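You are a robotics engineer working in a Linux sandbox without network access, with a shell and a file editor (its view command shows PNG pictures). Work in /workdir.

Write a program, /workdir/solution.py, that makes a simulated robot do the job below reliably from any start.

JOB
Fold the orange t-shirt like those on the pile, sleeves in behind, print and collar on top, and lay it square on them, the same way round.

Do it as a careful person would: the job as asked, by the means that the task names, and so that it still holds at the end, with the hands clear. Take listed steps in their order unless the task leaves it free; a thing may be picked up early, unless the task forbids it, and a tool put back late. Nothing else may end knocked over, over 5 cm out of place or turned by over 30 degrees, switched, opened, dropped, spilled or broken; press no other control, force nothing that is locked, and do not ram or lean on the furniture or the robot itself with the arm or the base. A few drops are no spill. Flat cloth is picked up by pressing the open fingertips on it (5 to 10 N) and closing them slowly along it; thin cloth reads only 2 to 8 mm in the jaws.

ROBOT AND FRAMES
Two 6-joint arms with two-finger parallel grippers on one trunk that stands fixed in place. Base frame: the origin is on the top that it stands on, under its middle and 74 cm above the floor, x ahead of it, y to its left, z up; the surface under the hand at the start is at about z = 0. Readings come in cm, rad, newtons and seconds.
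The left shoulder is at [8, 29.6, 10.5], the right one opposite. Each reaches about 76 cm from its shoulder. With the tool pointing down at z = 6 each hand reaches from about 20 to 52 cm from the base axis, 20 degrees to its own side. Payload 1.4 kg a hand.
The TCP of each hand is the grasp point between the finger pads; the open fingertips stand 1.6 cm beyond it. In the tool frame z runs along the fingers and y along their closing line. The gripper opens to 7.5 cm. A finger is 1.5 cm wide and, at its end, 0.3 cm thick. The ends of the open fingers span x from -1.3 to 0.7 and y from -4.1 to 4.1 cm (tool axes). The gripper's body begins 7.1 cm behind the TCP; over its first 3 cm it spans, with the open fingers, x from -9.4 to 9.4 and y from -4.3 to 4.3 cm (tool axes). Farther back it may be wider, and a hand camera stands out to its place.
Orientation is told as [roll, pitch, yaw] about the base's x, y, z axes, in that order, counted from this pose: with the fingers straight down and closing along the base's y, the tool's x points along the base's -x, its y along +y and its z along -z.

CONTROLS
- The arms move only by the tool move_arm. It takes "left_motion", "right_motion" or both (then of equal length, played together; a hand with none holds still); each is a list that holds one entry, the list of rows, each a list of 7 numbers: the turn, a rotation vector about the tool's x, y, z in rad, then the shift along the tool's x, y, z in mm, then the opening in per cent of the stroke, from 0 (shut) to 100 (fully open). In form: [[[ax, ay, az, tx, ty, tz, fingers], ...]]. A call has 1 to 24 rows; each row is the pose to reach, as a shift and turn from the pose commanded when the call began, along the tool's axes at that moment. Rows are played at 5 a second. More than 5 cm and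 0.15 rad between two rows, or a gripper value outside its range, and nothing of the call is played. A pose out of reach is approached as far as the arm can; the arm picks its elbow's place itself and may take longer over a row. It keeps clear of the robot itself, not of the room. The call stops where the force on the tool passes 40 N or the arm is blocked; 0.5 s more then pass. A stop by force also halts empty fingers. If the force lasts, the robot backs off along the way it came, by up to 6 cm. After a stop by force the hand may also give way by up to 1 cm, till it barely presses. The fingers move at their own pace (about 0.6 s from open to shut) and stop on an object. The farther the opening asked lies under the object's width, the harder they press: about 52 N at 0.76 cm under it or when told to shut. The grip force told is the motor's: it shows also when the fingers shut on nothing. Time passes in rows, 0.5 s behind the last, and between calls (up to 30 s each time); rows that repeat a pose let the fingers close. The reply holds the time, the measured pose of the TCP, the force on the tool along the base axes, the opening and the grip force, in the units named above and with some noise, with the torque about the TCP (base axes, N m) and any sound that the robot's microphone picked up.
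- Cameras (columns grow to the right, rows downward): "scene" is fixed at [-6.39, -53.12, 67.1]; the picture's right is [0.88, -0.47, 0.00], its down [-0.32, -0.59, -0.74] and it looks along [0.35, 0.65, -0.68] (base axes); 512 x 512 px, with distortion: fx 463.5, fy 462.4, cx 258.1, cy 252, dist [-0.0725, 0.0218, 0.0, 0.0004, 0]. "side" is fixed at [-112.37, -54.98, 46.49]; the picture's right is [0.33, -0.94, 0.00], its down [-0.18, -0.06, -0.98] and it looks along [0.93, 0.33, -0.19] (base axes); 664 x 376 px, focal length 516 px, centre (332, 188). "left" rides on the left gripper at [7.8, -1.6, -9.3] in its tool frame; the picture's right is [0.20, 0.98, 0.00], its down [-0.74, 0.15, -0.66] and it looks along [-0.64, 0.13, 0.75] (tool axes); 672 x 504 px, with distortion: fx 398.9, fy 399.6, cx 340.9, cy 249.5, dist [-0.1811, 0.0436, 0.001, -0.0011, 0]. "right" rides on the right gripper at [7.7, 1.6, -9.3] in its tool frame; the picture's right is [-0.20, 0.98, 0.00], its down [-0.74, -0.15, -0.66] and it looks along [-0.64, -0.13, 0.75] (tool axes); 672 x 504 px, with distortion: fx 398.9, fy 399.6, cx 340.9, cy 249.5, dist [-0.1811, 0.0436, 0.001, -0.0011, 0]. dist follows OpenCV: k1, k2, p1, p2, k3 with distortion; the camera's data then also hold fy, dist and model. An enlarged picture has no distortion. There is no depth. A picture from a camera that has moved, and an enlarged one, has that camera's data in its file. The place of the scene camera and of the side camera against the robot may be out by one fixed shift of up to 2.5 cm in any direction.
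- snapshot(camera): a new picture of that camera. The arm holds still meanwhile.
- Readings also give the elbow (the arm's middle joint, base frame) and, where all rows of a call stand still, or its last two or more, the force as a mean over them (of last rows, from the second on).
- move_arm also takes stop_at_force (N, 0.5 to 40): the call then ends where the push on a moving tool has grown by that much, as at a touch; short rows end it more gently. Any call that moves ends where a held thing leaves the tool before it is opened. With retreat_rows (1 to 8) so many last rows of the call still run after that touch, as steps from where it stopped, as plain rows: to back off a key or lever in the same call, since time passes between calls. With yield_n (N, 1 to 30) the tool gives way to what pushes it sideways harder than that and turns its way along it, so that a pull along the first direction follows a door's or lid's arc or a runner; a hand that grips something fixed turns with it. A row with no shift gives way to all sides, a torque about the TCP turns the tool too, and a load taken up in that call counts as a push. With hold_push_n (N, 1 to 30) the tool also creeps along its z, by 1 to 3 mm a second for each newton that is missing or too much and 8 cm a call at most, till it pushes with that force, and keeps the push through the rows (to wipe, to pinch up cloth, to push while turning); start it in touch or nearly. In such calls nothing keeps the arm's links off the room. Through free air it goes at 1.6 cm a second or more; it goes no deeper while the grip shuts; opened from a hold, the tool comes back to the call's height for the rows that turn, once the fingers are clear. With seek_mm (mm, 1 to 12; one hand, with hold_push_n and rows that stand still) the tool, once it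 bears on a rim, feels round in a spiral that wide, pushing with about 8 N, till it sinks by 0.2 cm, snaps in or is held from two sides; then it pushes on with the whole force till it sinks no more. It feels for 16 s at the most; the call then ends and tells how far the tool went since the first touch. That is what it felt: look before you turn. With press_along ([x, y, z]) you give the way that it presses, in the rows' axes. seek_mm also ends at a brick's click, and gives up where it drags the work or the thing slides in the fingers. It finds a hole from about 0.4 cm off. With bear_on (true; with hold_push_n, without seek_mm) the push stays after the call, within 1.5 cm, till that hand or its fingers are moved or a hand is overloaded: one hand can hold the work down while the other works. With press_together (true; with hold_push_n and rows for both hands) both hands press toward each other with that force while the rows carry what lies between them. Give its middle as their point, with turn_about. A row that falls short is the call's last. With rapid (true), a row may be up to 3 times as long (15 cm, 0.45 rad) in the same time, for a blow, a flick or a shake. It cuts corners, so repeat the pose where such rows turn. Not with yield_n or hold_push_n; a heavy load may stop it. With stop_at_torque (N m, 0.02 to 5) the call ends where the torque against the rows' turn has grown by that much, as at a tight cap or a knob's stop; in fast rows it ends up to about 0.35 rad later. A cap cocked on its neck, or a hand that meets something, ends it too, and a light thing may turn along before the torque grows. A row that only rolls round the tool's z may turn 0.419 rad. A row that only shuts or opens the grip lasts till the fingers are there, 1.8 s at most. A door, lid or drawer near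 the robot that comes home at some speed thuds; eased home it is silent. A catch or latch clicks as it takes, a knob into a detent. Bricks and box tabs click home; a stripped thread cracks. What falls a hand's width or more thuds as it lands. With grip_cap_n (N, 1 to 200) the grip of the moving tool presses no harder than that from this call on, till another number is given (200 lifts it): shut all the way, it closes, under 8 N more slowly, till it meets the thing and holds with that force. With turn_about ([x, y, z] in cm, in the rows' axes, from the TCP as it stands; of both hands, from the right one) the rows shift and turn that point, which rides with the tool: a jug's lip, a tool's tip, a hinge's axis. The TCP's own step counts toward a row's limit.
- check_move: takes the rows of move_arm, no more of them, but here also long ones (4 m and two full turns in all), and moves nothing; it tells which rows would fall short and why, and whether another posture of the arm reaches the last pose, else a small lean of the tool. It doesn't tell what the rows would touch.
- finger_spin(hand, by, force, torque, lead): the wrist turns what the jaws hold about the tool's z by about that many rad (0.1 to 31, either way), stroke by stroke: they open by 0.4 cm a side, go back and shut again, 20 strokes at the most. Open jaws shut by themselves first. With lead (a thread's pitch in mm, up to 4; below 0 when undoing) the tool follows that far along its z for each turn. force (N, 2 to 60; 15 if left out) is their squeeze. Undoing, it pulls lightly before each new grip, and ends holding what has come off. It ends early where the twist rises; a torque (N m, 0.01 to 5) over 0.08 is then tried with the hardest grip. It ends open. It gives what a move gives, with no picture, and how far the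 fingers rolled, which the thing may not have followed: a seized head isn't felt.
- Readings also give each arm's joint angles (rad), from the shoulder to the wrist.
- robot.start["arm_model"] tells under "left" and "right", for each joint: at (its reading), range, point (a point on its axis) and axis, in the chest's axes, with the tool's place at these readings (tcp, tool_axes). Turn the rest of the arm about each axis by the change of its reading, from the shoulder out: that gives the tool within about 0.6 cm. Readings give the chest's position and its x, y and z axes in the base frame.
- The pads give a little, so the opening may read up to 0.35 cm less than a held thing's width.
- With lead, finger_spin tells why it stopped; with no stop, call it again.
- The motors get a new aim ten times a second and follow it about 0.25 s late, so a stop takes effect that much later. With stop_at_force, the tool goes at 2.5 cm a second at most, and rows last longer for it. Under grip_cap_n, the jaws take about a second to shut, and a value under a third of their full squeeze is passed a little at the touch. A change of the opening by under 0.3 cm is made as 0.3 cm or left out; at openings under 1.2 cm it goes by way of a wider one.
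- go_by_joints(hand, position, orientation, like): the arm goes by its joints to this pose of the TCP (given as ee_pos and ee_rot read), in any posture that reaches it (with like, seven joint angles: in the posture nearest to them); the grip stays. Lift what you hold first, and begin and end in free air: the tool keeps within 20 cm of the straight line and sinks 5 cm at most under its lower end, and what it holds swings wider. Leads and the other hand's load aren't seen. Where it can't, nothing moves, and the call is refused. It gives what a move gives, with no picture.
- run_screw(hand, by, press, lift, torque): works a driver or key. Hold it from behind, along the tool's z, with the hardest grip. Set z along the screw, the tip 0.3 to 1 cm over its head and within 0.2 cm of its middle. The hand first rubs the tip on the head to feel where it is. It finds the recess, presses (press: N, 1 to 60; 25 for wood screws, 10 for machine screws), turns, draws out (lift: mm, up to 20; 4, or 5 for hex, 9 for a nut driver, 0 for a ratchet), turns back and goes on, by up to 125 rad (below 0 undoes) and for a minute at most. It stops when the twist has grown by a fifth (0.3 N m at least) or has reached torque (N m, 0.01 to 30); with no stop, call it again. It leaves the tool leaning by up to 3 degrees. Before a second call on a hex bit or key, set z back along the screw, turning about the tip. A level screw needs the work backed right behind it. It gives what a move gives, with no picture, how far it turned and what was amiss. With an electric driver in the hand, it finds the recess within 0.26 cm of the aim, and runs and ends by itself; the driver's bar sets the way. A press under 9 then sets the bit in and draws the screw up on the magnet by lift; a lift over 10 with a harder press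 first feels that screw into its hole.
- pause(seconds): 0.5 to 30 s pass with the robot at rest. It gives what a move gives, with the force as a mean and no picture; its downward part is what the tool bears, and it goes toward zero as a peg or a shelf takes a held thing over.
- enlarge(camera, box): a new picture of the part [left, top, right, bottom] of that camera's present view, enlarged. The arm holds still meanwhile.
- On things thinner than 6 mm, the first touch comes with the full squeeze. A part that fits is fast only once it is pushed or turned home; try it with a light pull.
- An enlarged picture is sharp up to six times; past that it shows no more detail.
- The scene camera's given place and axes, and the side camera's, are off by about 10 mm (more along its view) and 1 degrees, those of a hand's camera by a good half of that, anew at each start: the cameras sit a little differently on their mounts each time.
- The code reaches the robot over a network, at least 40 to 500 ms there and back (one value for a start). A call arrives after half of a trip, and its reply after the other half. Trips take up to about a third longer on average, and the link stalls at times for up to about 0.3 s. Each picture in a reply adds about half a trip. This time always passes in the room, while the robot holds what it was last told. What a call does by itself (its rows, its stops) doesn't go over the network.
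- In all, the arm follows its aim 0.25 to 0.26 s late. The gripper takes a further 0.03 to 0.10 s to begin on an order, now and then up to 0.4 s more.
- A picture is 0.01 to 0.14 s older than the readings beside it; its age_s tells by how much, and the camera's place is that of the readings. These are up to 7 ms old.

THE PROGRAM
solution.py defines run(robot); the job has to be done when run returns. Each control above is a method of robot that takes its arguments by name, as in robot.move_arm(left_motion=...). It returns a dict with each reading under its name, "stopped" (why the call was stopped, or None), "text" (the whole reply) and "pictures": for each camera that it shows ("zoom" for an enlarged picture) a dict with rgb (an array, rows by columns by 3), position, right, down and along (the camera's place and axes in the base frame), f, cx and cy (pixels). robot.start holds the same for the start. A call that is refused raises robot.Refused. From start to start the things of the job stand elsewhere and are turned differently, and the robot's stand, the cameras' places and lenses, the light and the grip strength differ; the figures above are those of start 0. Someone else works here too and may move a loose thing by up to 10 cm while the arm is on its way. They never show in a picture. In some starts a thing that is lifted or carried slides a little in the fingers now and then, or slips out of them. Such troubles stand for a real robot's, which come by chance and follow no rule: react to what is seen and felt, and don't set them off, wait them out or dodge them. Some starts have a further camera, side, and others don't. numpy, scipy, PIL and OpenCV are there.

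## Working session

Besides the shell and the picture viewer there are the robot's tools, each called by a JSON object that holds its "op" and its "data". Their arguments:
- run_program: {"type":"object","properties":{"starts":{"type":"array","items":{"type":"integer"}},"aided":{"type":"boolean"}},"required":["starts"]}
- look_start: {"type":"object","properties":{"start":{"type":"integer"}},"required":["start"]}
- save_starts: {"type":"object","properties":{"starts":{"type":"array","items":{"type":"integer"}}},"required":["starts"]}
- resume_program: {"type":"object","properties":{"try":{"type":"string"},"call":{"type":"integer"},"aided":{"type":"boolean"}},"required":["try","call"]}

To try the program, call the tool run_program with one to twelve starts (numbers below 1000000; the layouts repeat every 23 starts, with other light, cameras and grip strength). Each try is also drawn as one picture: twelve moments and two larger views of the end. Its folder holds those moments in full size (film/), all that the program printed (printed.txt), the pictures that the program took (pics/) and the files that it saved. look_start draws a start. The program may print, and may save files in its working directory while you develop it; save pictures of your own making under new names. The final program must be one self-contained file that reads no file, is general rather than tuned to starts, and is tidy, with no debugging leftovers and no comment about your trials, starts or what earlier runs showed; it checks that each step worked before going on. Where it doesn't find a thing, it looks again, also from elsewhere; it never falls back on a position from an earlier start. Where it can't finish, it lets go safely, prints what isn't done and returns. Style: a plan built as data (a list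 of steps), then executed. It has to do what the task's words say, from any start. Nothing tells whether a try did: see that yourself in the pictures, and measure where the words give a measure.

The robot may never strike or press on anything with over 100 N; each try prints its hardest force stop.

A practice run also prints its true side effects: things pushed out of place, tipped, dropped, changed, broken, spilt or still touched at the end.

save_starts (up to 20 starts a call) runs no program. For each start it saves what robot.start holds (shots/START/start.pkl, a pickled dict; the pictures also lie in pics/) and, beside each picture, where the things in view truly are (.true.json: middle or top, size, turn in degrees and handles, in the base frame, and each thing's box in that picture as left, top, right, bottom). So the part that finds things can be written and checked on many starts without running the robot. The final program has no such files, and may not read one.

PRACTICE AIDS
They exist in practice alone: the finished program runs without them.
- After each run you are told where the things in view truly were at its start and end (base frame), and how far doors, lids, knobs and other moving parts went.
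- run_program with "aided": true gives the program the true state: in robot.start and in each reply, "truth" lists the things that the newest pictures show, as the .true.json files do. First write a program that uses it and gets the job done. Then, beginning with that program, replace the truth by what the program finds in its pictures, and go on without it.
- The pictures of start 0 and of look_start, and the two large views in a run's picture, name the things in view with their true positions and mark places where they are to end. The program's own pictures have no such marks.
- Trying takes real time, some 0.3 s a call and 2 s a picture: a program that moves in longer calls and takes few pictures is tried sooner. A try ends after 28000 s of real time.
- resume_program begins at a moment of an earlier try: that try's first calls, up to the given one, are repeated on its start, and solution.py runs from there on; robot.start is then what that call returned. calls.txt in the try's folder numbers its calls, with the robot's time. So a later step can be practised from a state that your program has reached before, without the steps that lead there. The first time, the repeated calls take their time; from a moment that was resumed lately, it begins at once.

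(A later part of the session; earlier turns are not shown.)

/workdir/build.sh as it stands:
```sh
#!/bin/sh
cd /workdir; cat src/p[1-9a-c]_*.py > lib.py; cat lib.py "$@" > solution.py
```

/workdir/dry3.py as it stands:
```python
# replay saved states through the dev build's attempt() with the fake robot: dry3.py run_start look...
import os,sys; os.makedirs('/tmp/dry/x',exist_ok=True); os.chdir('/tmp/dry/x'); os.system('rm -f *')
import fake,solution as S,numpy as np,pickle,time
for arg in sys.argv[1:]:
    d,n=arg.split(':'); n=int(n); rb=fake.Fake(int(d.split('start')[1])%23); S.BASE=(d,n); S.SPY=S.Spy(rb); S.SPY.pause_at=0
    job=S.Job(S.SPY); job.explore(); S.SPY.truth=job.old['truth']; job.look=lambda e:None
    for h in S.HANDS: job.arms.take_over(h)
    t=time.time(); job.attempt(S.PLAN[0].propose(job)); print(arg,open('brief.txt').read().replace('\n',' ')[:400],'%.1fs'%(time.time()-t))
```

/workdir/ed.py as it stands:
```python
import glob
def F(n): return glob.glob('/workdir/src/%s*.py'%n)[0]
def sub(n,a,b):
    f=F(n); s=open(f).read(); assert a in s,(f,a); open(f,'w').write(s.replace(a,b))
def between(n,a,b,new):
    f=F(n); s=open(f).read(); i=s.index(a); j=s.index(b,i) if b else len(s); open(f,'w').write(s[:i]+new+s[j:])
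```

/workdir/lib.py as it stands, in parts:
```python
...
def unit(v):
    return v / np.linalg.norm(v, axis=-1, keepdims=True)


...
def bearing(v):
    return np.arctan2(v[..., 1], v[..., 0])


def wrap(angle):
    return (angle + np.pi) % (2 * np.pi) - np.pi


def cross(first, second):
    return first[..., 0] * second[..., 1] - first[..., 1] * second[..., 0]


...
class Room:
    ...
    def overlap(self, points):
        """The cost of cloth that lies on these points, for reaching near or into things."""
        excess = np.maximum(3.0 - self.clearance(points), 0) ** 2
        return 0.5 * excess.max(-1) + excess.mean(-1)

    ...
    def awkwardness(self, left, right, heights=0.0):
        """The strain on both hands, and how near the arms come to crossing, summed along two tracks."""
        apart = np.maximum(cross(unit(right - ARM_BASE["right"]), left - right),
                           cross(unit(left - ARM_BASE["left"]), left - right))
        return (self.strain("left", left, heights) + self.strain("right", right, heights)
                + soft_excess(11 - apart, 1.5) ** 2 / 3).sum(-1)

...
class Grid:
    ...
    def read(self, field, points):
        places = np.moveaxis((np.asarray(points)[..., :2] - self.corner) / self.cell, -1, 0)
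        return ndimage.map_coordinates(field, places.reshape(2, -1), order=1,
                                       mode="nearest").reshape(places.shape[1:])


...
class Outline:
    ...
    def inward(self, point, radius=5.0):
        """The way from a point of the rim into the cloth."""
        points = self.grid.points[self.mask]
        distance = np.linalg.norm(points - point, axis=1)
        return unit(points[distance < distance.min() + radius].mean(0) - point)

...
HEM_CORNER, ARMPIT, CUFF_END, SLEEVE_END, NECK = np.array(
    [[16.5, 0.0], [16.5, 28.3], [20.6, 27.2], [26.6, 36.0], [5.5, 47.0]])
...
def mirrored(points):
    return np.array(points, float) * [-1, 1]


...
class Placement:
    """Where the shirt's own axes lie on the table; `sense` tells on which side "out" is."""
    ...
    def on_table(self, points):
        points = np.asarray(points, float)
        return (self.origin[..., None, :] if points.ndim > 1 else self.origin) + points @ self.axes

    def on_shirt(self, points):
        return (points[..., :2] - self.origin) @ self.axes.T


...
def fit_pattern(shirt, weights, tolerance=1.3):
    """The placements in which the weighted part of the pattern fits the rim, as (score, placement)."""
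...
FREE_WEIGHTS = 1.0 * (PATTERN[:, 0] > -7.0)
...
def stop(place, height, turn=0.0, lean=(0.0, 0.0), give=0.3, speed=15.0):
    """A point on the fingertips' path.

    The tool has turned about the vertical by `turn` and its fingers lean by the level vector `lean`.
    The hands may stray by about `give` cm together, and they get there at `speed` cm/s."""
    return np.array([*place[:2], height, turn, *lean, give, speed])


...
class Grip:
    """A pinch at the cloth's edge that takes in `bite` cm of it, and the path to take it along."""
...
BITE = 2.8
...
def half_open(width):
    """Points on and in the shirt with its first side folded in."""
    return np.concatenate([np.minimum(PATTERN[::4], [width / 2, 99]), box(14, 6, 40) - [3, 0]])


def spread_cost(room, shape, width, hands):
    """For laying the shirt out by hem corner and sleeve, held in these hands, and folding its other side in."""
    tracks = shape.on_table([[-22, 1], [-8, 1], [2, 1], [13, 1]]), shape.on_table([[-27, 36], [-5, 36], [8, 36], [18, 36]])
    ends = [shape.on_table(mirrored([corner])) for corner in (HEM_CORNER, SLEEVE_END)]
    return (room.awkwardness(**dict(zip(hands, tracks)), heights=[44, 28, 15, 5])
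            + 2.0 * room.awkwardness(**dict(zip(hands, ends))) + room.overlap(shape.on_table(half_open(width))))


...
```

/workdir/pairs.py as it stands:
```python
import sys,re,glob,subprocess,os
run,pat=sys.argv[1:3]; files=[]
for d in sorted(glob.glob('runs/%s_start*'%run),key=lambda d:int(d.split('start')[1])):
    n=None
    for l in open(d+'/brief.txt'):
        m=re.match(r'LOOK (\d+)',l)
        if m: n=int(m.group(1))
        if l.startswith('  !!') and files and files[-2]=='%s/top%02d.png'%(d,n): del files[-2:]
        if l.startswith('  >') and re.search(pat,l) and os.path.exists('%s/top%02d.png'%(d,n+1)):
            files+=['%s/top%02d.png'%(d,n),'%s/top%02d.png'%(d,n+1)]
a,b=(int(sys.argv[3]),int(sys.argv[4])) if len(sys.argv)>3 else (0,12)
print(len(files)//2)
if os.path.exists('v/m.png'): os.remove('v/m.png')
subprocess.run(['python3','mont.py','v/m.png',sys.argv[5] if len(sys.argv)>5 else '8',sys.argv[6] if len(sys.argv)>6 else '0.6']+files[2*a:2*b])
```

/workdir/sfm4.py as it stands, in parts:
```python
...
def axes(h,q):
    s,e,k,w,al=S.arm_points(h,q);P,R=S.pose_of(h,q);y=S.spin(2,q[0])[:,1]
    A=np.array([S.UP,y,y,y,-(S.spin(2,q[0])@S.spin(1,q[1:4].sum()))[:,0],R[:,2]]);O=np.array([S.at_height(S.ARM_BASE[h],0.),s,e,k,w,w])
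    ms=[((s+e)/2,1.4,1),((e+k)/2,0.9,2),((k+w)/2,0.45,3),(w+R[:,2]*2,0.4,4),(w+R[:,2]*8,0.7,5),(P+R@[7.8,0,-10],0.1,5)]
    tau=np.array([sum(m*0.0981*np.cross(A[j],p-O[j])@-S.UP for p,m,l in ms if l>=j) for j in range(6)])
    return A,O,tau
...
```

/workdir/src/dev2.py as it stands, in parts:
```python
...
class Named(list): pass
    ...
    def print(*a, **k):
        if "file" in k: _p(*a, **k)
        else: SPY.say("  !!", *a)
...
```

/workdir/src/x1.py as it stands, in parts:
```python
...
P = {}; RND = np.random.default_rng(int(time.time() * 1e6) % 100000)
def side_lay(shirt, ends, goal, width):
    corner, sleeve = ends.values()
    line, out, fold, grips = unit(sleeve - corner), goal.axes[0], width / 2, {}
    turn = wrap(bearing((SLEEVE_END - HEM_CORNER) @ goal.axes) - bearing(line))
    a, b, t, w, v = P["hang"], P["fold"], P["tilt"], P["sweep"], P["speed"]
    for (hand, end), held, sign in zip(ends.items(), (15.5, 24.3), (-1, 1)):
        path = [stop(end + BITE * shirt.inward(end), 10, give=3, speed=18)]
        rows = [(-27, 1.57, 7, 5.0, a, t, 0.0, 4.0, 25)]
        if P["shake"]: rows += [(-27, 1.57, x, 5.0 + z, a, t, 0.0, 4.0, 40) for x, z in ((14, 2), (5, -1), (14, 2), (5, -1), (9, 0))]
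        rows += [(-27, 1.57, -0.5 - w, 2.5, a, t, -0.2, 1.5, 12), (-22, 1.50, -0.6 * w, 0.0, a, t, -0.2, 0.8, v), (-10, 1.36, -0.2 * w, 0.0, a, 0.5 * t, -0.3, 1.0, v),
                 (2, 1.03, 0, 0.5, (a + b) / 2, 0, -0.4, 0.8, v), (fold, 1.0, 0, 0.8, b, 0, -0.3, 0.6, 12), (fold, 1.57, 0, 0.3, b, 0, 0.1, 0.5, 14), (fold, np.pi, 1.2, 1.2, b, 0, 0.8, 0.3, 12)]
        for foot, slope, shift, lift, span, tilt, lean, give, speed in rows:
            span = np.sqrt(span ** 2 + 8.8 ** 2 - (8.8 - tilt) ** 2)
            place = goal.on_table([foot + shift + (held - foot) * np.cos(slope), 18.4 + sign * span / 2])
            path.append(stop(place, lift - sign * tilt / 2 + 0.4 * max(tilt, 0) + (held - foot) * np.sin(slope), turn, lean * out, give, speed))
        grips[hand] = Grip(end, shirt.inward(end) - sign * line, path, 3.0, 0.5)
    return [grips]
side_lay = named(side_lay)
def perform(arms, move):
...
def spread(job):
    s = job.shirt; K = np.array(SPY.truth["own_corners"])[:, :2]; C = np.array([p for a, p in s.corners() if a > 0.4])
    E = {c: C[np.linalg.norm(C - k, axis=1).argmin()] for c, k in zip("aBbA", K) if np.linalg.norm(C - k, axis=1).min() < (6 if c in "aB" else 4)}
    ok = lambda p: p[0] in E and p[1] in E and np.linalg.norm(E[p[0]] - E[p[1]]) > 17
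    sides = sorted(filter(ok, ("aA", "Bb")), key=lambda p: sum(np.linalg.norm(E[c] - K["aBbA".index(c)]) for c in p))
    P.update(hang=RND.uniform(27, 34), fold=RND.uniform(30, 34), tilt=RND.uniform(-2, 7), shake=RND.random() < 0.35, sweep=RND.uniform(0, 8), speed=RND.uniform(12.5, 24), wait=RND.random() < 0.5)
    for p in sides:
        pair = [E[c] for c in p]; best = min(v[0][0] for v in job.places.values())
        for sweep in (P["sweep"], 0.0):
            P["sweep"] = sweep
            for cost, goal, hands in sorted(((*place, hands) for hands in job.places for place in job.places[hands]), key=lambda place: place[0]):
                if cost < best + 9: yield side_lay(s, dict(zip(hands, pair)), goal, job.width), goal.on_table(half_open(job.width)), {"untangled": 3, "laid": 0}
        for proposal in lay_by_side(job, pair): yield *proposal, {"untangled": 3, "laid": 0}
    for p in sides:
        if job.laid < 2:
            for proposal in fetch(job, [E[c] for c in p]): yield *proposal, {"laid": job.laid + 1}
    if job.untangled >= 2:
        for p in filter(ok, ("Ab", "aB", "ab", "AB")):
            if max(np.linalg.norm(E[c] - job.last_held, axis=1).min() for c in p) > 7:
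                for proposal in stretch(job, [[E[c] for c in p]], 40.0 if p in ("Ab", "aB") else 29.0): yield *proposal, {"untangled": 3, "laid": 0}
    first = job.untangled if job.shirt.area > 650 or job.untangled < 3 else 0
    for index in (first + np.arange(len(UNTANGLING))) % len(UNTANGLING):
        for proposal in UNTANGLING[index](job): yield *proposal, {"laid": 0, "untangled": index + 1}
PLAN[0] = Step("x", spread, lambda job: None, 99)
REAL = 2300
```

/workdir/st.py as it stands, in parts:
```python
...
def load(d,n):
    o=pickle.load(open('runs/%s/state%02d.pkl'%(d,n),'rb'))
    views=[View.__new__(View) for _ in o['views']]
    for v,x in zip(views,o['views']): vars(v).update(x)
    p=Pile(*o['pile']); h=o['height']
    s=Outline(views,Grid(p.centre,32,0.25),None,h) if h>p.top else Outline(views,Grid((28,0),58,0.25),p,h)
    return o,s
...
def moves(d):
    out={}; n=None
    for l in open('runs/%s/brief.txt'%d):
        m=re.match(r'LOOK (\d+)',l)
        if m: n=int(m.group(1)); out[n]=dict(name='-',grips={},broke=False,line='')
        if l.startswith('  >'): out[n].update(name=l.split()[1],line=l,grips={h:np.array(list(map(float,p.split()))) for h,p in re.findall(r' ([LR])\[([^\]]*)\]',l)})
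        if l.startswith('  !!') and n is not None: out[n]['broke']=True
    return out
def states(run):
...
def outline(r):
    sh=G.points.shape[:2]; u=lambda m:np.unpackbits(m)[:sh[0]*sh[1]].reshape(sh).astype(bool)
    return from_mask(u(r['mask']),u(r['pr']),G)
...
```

```bash
cd /workdir; grep -h "!!\|Error" runs/035*/brief.txt | cut -c1-130| sort | uniq -c; grep -h "out of reach, app" runs/035*/brief.txt | grep -o "(row [0-9]*: [^;)]*" | sed 's/(row [0-9]*: //' | sort | uniq -c; grep -c PARAM runs/035*/brief.txt | cut -d_ -f2 | tr '\n' ' '
python3 - <<'E'
s=open('st.py').read()
s=s.replace("        if l.startswith('  !!') and n","        if l.startswith('   PARAM'): out[n]['P']=eval(l[9:])\n        if l.startswith('  !!') and n")
open('st.py','w').write(s)
E
cat > t24.py <<'E'
from st import *
import sys
run=sys.argv[1]; R=states(run); out=[]
for i,r in enumerate(R):
    b=r['by']
    if not b or 'P' not in b or b['broke']: continue
    s=outline(r); sc,side=fit_pattern(s,FREE_WEIGHTS)[0]
    m=re.search(r'\[([^\]]*)\] (-?\d+) (-?1)',b['line']); goal=Placement(list(map(float,m.group(1).split())),np.radians(int(m.group(2))),int(m.group(3)))
    K=np.array(r['truth']['own_corners'])[:,:2]; K0=np.array(R[i-1]['truth']['own_corners'])[:,:2]
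    g=list(b['grips'].values()); ih=[int(np.linalg.norm(K0[:2]-g[0],axis=1).argmin()),2+int(np.linalg.norm(K0[2:]-g[1],axis=1).argmin())]
    out.append(dict(d=r['d'],n=r['n'],P=b['P'],score=sc,area=s.area,pr=s.print_area,goal=(*goal.origin,np.degrees(goal.collar),goal.sense),side=ih[1],
        gerr=[np.linalg.norm(K0[k]-p) for k,p in zip(ih,g)],free=goal.on_shirt(K[[ih[1]-2,5-ih[1]]]),held=goal.on_shirt(K[[3-ih[1],ih[1]]]),neck=goal.on_shirt(np.array(r['truth']['neck'])),rim=goal.on_shirt(s.rim[::4])))
pickle.dump(out,open('cache/lays_%s.pkl'%run,'wb'))
E
time OMP_NUM_THREADS=1 python3 t24.py 035
cat > t25.py <<'E'
import pickle,numpy as np,cv2,sys,os
np.set_printoptions(precision=2,suppress=True,linewidth=200)
L=pickle.load(open('cache/lays_%s.pkl'%sys.argv[1],'rb')); key=eval('lambda l:'+sys.argv[2]); L.sort(key=key); a,b=int(sys.argv[3]),int(sys.argv[4]); T=[]
for l in L[a:b]:
    im=cv2.imread('runs/%s/top%02d.png'%(l['d'],l['n'])); im=cv2.warpAffine(im,cv2.getRotationMatrix2D((200,200),-l['goal'][2],1),(400,400))
    if l['goal'][3]<0: im=im[:,::-1]
    im=cv2.resize(np.ascontiguousarray(im[30:380,60:330]),None,fx=0.59,fy=0.59,interpolation=cv2.INTER_AREA); P=l['P']
    cv2.putText(im,'%s.%d s%d g%.0f,%.0f'%(l['d'][9:],l['n'],100*l['score'],*l['gerr']),(2,11),0,0.42,(0,255,255),1)
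    cv2.putText(im,' '.join('%s%.0f'%(k[:2] if k[0]=='s' else k[0],x) for k,x in P.items() if x and k not in('fold','speed','wait')),(2,202),0,0.42,(0,255,0),1); T.append(im)
while len(T)%12: T.append(0*T[0])
cv2.imwrite('v/m.png',np.vstack([np.hstack(T[i:i+12]) for i in range(0,len(T),12)])); print(len(L))
E
rm -f v/m.png; python3 t25.py 035 "l['P']['hang']" 0 60
```

```text
      2   !! A move had to be broken off: a pinch took no cloth.
      2   !! A move had to be broken off: a pose was out of reach.
      1   !! A move had to be broken off: stopped in row 1 (left hand): the held thing left the tool; the commanded pose is now the measur
      1 the arm can't take that pose from this posture
      1 the arm is stretched
      2 the arm would meet the other arm
      1 the arm would meet the robot's body
start12/brief.txt:5 start14/brief.txt:8 start15/brief.txt:8 start23/brief.txt:10 start25/brief.txt:8 start27/brief.txt:12 start29/brief.txt:7 start32/brief.txt:8 start33/brief.txt:12 start42/brief.txt:12 start7/brief.txt:10 start8/brief.txt:11 110
real	1m31.832s
user	1m20.725s
sys	0m11.167s
```

View /workdir/v/m.png

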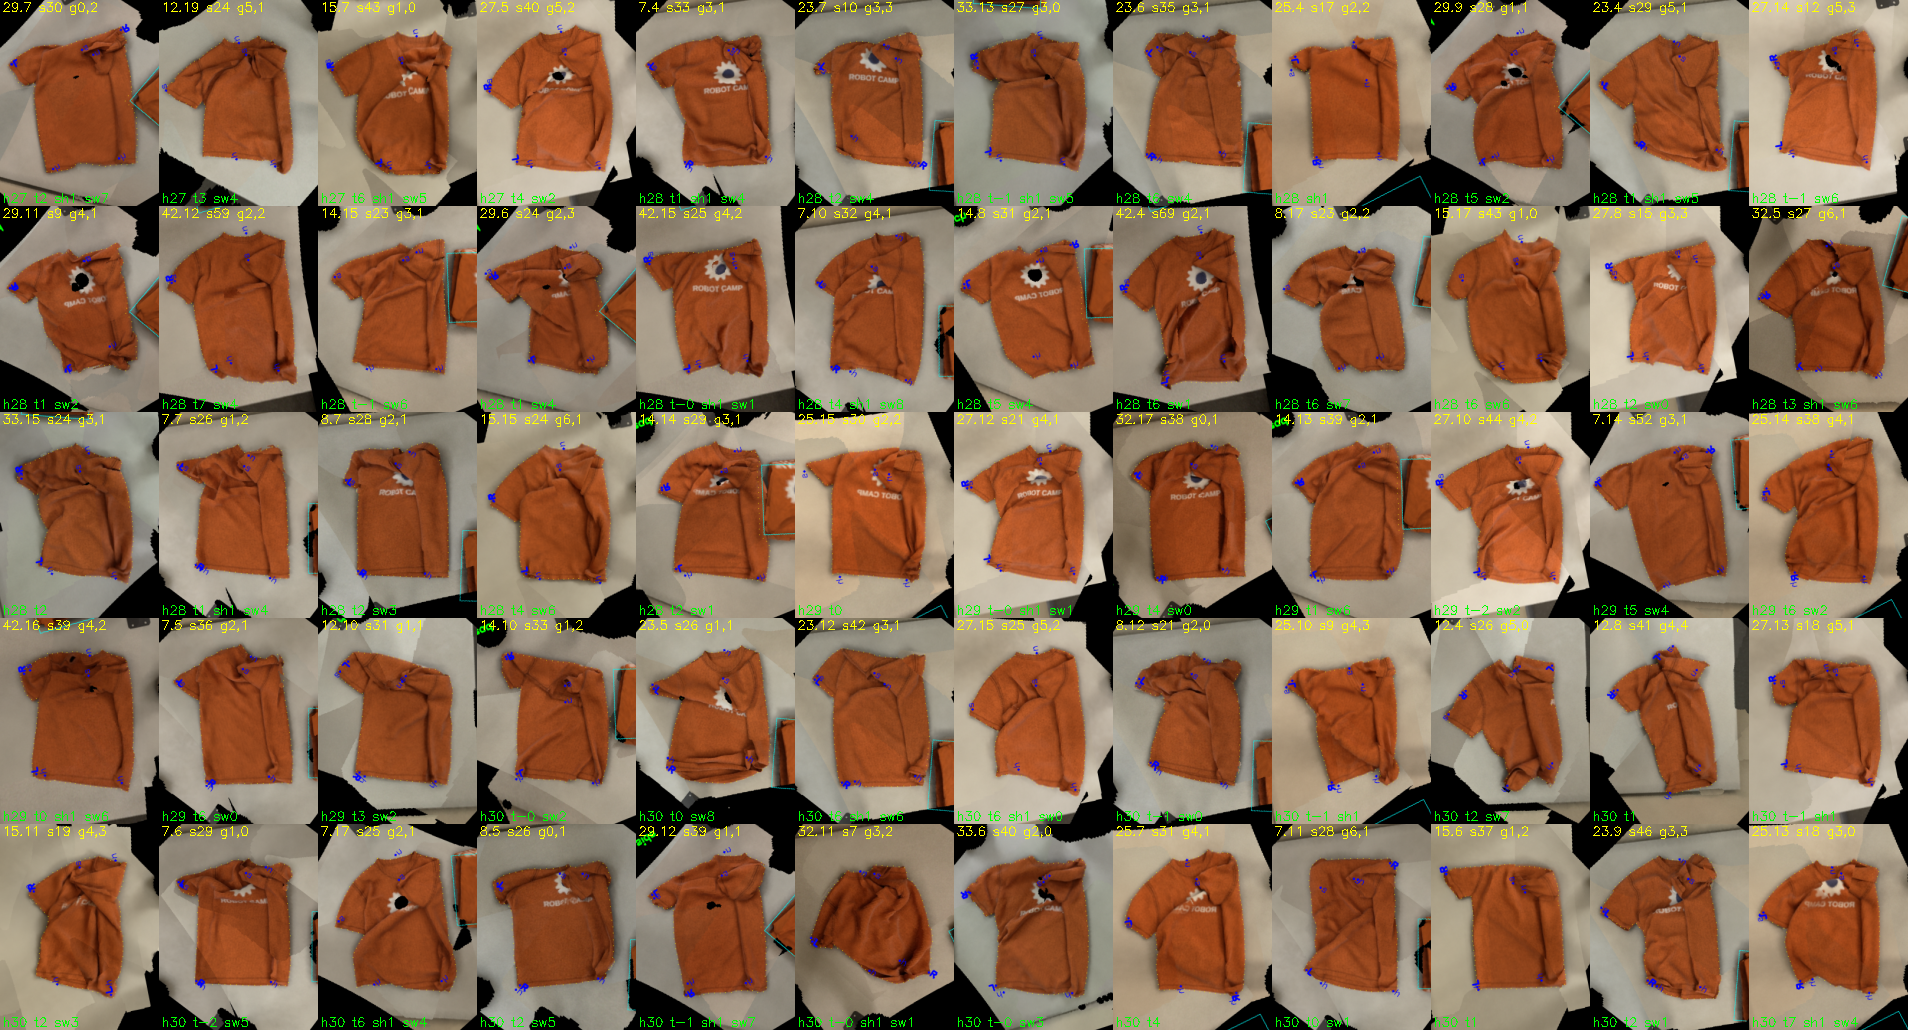

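```bash
cd /workdir && rm -f v/m.png; python3 t25.py 035 "l['P']['hang']" 62 110
```

```text
110
```

View /workdir/v/m.png

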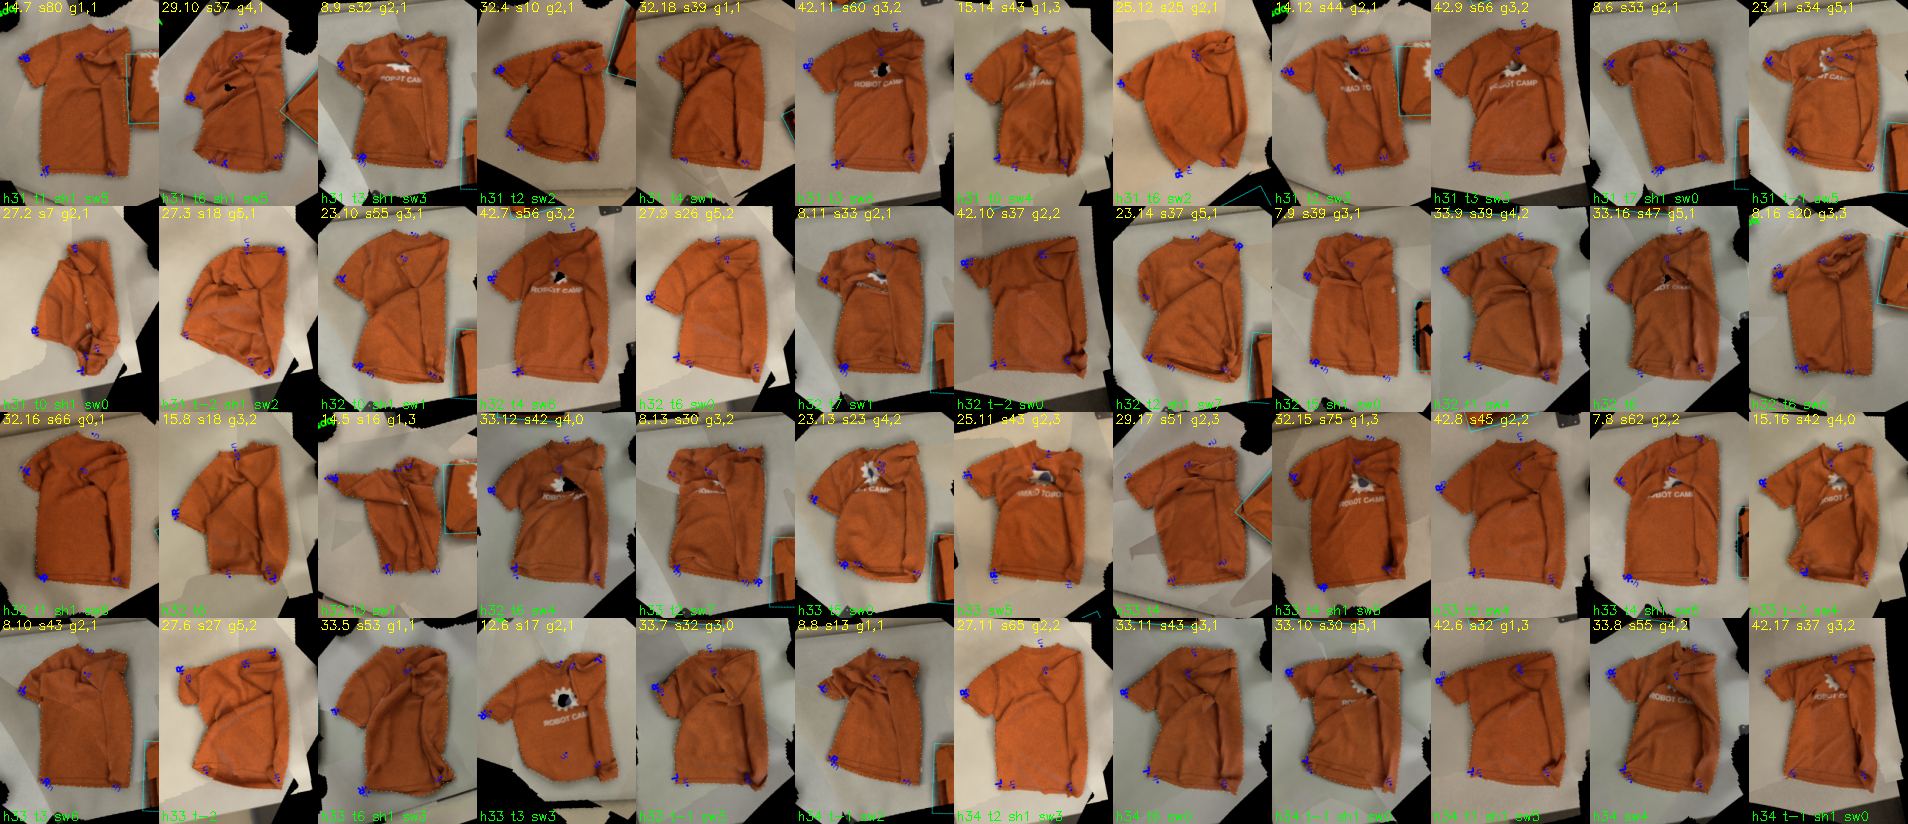

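```bash
cd /workdir
cp -r src src_v4; python3 - <<'E'
from ed import *
between('p9','def spread_cost','def work_places','''def spread_cost(room, shape, width, hands):
    """For laying the shirt out by hem and shoulder, held in these hands, and taking its other side."""
    tracks = (shape.on_table([[out, up] for out in (-27, -12, 0, width / 2)]) for up in (2, 42))
    ends = (shape.on_table(mirrored([corner, [width / 2, up]])) for corner, up in ((HEM_CORNER, 2), (SLEEVE_END, 42)))
    return (room.awkwardness(**dict(zip(hands, tracks)), heights=[41, 23, 11, 2])
            + 1.5 * room.awkwardness(**dict(zip(hands, ends))) + room.overlap(shape.on_table(half_open(width))))


''')
E
./build.sh; cat t19.py; cat maps.py; sed -n 1,12p rooms.py | cut -c1-300
```

```text
from maps import *
import sys,time
W=21.6; ims=[]; rng=np.random.default_rng(0)
for k in map(int,sys.argv[1:]):
    room=room_of(k)
    for hands in (HANDS,HANDS[::-1]):
      for rep in range(2):
        c,P=work_places(room,W,hands,rng)[0]; tc=tow_costs(room,P,W); t=TOWS[tc.argmin()]
        ims.append(mapimg(room,[(P.on_table(np.minimum(PATTERN,[W/2,99])),(200,0,0)),(rect(folded(towed(P,*t)),W,0,24),(0,0,255))],'L%d sl=%s c%.0f sp%.0f tow%.0f'%(k,hands[1],c,spread_cost(room,P,W,hands),tc.min()),0.4))
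sheet(ims,4)
from rooms import *
def mapimg(room,shapes=(),title='',cell=0.35):
    g=Grid((20,-8),58,cell); c=room.clearance(g.points)
    im=np.where((c>0)[...,None],235,120).astype(np.uint8).repeat(3,-1); im[room.pile.distance(g.points)<0]=(0,120,255)
    for h,ch in zip(HANDS,(0,2)): im[...,ch]=np.where((room.strain(h,g.points)<2)&(c>0),200,im[...,ch])
    im=np.ascontiguousarray(im[::-1,::-1]); n=len(im)-1
    px=lambda p:(n-((np.asarray(p)[...,:2]-g.corner)/g.cell)[...,::-1]).round().astype(np.int32)
    p=room.pile; cv2.polylines(im,[px([p.centre,p.centre+10*p.axes[1]])],False,(0,0,0),1)
    for pts,col in shapes: cv2.polylines(im,[px(pts)],True,col,1)
    cv2.putText(im,title,(3,14),0,0.45,(0,0,0),1); return im
def sheet(ims,cols,name='v/m.png'):
    ims=list(ims)+[ims[0]*0]*(-len(ims)%cols)
    cv2.imwrite(name,np.vstack([np.hstack(ims[i:i+cols]) for i in range(0,len(ims),cols)]))
def rect(P,w,a,b): return P.on_table([[-w/2,a],[w/2,a],[w/2,b],[0,b-2],[-w/2,b]])
if __name__=='__main__':
    import sys; W=21.6; ims=[]
    for k in map(int,sys.argv[1:]):
        room=room_of(k)
        for hand,sense in itertools.product(HANDS,(1,-1)):
            c,P=next(placements(lambda p:spread_cost(room,p,W,hand),[sense])); t=TOWS[tow_costs(room,P,W).argmin()]
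            ims.append(mapimg(room,[(P.on_table(np.minimum(PATTERN,[W/2,99])),(200,0,0)),(rect(folded(towed(P,*t)),W,0,24),(0,0,255))],'L%d %s %d c%.0f'%(k,hand,sense,c)))
    sheet(ims,4)
import numpy as np
from lib import *
PILES={0:(40,-43,-52),3:(42,-31.5,-37),5:(44,-28.5,-63),6:(51,-37,-17),7:(48,-40,-53),8:(41,-44,-51),9:(50,-45,-28),11:(47,-26,-59),14:(41,-37,-64),16:(42,-42,-31),17:(52,-37,-30),18:(41,-40,-18),20:(49,-43,-65),22:(39,-35,-43),
2:(23,-52,-107),4:(27,-49,-86),10:(29,-28,-109),13:(29,-25,-63),15:(29,-42,-102),19:(26,-37,-84),1:(-22,-21,-135),12:(-18,-21,-115),21:(-25,-21,-155)}
def room_of(k):
    r=Room(); H=lambda a:heading(np.radians(a))
    if k in (2,4,10,13,15,19): r.walls=[(H(0),62)]; r.edges=[(H(90),38),(H(180),7)]
    elif k in (1,12,21): r.walls=[(H(-45),49)]; r.edges=[(H(135),22)]
    else: r.walls=[(H(45),48)]; r.edges=[(H(135),22),(H(-135),22)]
    x,y,a=PILES[k]; r.pile=Pile(np.array([x,y],float),np.radians(a+90),np.array([21.5,23.]),4.1); return r
```

```bash
cd /workdir && python3 - <<'E'
s=open('src/x1.py').read()
i=s.index('def side_lay'); j=s.index('side_lay = named')
s=s[:i]+'''def along_rim(shirt, start, other, distance):
    i, j = (np.linalg.norm(shirt.rim - p, axis=1).argmin() for p in (start, other)); n = len(shirt.rim)
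    walk = np.roll(shirt.rim, -i, 0)[::-1 if (j - i) % n < n / 2 else 1]
    return walk[np.argmax(np.linalg.norm(walk - start, axis=1) > distance)]
def side_lay(shirt, ends, goal, width):
    corner, sleeve = ends.values()
    edges = [along_rim(shirt, corner, sleeve, 5.5), along_rim(shirt, sleeve, corner, 17.6)]
    line, out, fold, grips = unit(edges[1] - edges[0]), goal.axes[0], 11.0, {}
    turn = wrap(goal.collar - bearing(line)); across = np.array([-line[1], line[0]]); across *= -np.sign(across @ (sleeve - edges[1]))
    P["flip"] = np.sign(cross(-across, line)) != goal.sense; P["seen"] = np.linalg.norm(edges[1] - edges[0])
    w, v = P["sweep"], P["speed"]
    for hand, edge, sign, mode in zip(ends, edges, (-1, 1), (P["Hem"], P["Top"])):
        held, up = (15.5 if mode == 3 else fold), 22.3 + sign * (19.5 + P["pull"] / 2)
        if mode == 3: edge = corner
        path = [stop(edge - sign * BITE * line, 12, give=3, speed=18)]
        rows = [(-27, 1.57, 7, 5.0, 0.0, 4.0, 25)]
        if P["shake"]: rows += [(-27, 1.57, x, 5.0 + z, 0.0, 4.0, 40) for x, z in ((14, 2), (5, -1), (14, 2), (5, -1), (9, 0))]
        rows += [(-27, 1.57, -0.5 - w, 2.5, -0.2, 1.5, 12), (-22, 1.50, -0.6 * w, 0.0, -0.2, 0.8, v), (-10, 1.3, -0.2 * w, 0.0, -0.3, 1.0, v), (0, 0.9, -0.5, 0.5, -0.5, 0.8, v)]
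        rows += [(fold, 1.0, 0, 0.8, -0.3, 0.6, 12), (fold, 1.57, 0, 0.3, 0.1, 0.5, 14), (fold, np.pi, 0.6, 1.2, 0.8, 0.3, 12)] if mode == 3 else [(fold, 1.0, -1, 4.0, -0.7, 0.6, 12), (fold, 1.0, -0.8, 2.5, -0.8, 0.5, 14), (fold, 1.0, -1, 1.3, -0.8, 0.3, 12)]
        for foot, slope, shift, lift, lean, give, speed in rows:
            place = goal.on_table([foot + shift + (held - foot) * np.cos(slope), up])
            path.append(stop(place, lift + (held - foot) * np.sin(slope), turn, lean * out, give, speed))
        if mode == 1: grips[hand] = Grip(edge - sign * 2.5 * line, across, path, 2.0, 0.3); grips[hand].advance = 0.1
        elif mode == 2: grips[hand] = Grip(edge, -sign * line, path, 2.8, 0.4)
        else: grips[hand] = Grip(edge, shirt.inward(edge) - sign * line, path, 3.0, 0.5)
    return [grips]
'''+s[j:]
i=s.index('    P.update('); j=s.index('    for p in sides:')
s=s[:i]+'''    P.update(Hem=RND.integers(1, 4), Top=RND.integers(1, 3), pull=RND.uniform(-1, 3.5), shake=RND.random() < 0.25, sweep=RND.uniform(0, 7), speed=RND.uniform(12.5, 22), wait=RND.random() < 0.4)
'''+s[j:]
s=s.replace('''        for sweep in (P["sweep"], 0.0):
            P["sweep"] = sweep
''','''        for change in ({}, {"sweep": 0.0}, {"Hem": 2, "Top": 2}):
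            P.update(change)
''').replace('REAL = 2300','REAL = 1750')
open('src/x2.py','w').write(s)
E
./build.sh src/dev2.py src/x2.py; sed -i 's/for rep in range(2)/for rep in range(1)/; s/sheet(ims,4)/sheet(ims,6)/' t19.py; rm -f v/m.png; OMP_NUM_THREADS=1 python3 t19.py 0 6 9 14 5 2 19 10 12 & OMP_NUM_THREADS=1 python3 dry3.py 035_start32:15 035_start42:11 035_start14:7 035_start33:8 035_start25:11 035_start12:6 035_start23:10 035_start8:10; wait
```

```text
035_start32:15   > lay_out/lay_by_side [31.   3.5] -24 -1 24.0 cost 1.1 after 31 R[ 10.2 -12.8] L[33.8 13.4]    widths 0.3 0.3  1.1s
035_start42:11   > side_lay/spread [34.3 27.3] -102 1 23.035014894055802 cost 0.7 after 8 L[45.3 23.9] R[ 33.1 -13.7]    widths 0.3 0.3    PARAM {'Hem': 3.0, 'Top': 2.0, 'pull': 3.2, 'shake': 1.0, 'sweep': 0.0, 'speed': 18.3, 'wait': 0.0, 'flip': 1.0, 'seen': 40.9}  6.0s
035_start14:7   > side_lay/spread [54.4 -5.6] -158 -1 22.780448348346983 cost 1.5 after 0 L[51.   0.9] R[ 15.2 -16.9]    widths 0.3 0.3    PARAM {'Hem': 2.0, 'Top': 1.0, 'pull': -0.1, 'shake': 0.0, 'sweep': 6.6, 'speed': 12.8, 'wait': 0.0, 'flip': 1.0, 'seen': 43.3}  1.0s
035_start33:8   > side_lay/spread [34.4 32.8] -104 1 22.2500694756867 cost 0.7 after 0 L[41.3 29.4] R[27.7 -5.7]    widths 0.3 0.3    PARAM {'Hem': 1.0, 'Top': 1.0, 'pull': -0.0, 'shake': 0.0, 'sweep': 1.9, 'speed': 16.2, 'wait': 0.0, 'flip': 1.0, 'seen': 42.7}  1.4s
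035_start25:11   > side_lay/spread [ 33.  -28.2] 101 -1 23.29018847964346 cost 0.5 after 0 R[ 40.3 -23.5] L[33.  12.8]    widths 0.3 0.3    PARAM {'Hem': 2.0, 'Top': 1.0, 'pull': -0.1, 'shake': 0.0, 'sweep': 3.6, 'speed': 19.4, 'wait': 1.0, 'flip': 1.0, 'seen': 40.3}  0.9s
035_start12:6   > lay_out/stretch [50.8 21.3] -46 -1 40.0 cost 1.9 after 0 L[37.  31.3] R[21.6 -4.5]    widths 0.3 0.3  1.1s
035_start23:10   > lay_out/lay_by_side [30.6  3.8] -23 -1 24.0 cost 0.7 after 32 R[ 15.1 -10.4] L[34.2 10.4]    widths 0.3 0.3  1.3s
035_start8:10   > side_lay/spread [ 21.1 -22.9] 37 1 22.31393338746435 cost 1.5 after 4 R[ 14.7 -11. ] L[48.5  6.8]    widths 0.3 0.3    PARAM {'Hem': 3.0, 'Top': 1.0, 'pull': 1.8, 'shake': 0.0, 'sweep': 4.5, 'speed': 21.4, 'wait': 0.0, 'flip': 1.0, 'seen': 41.6}  1.0s
```

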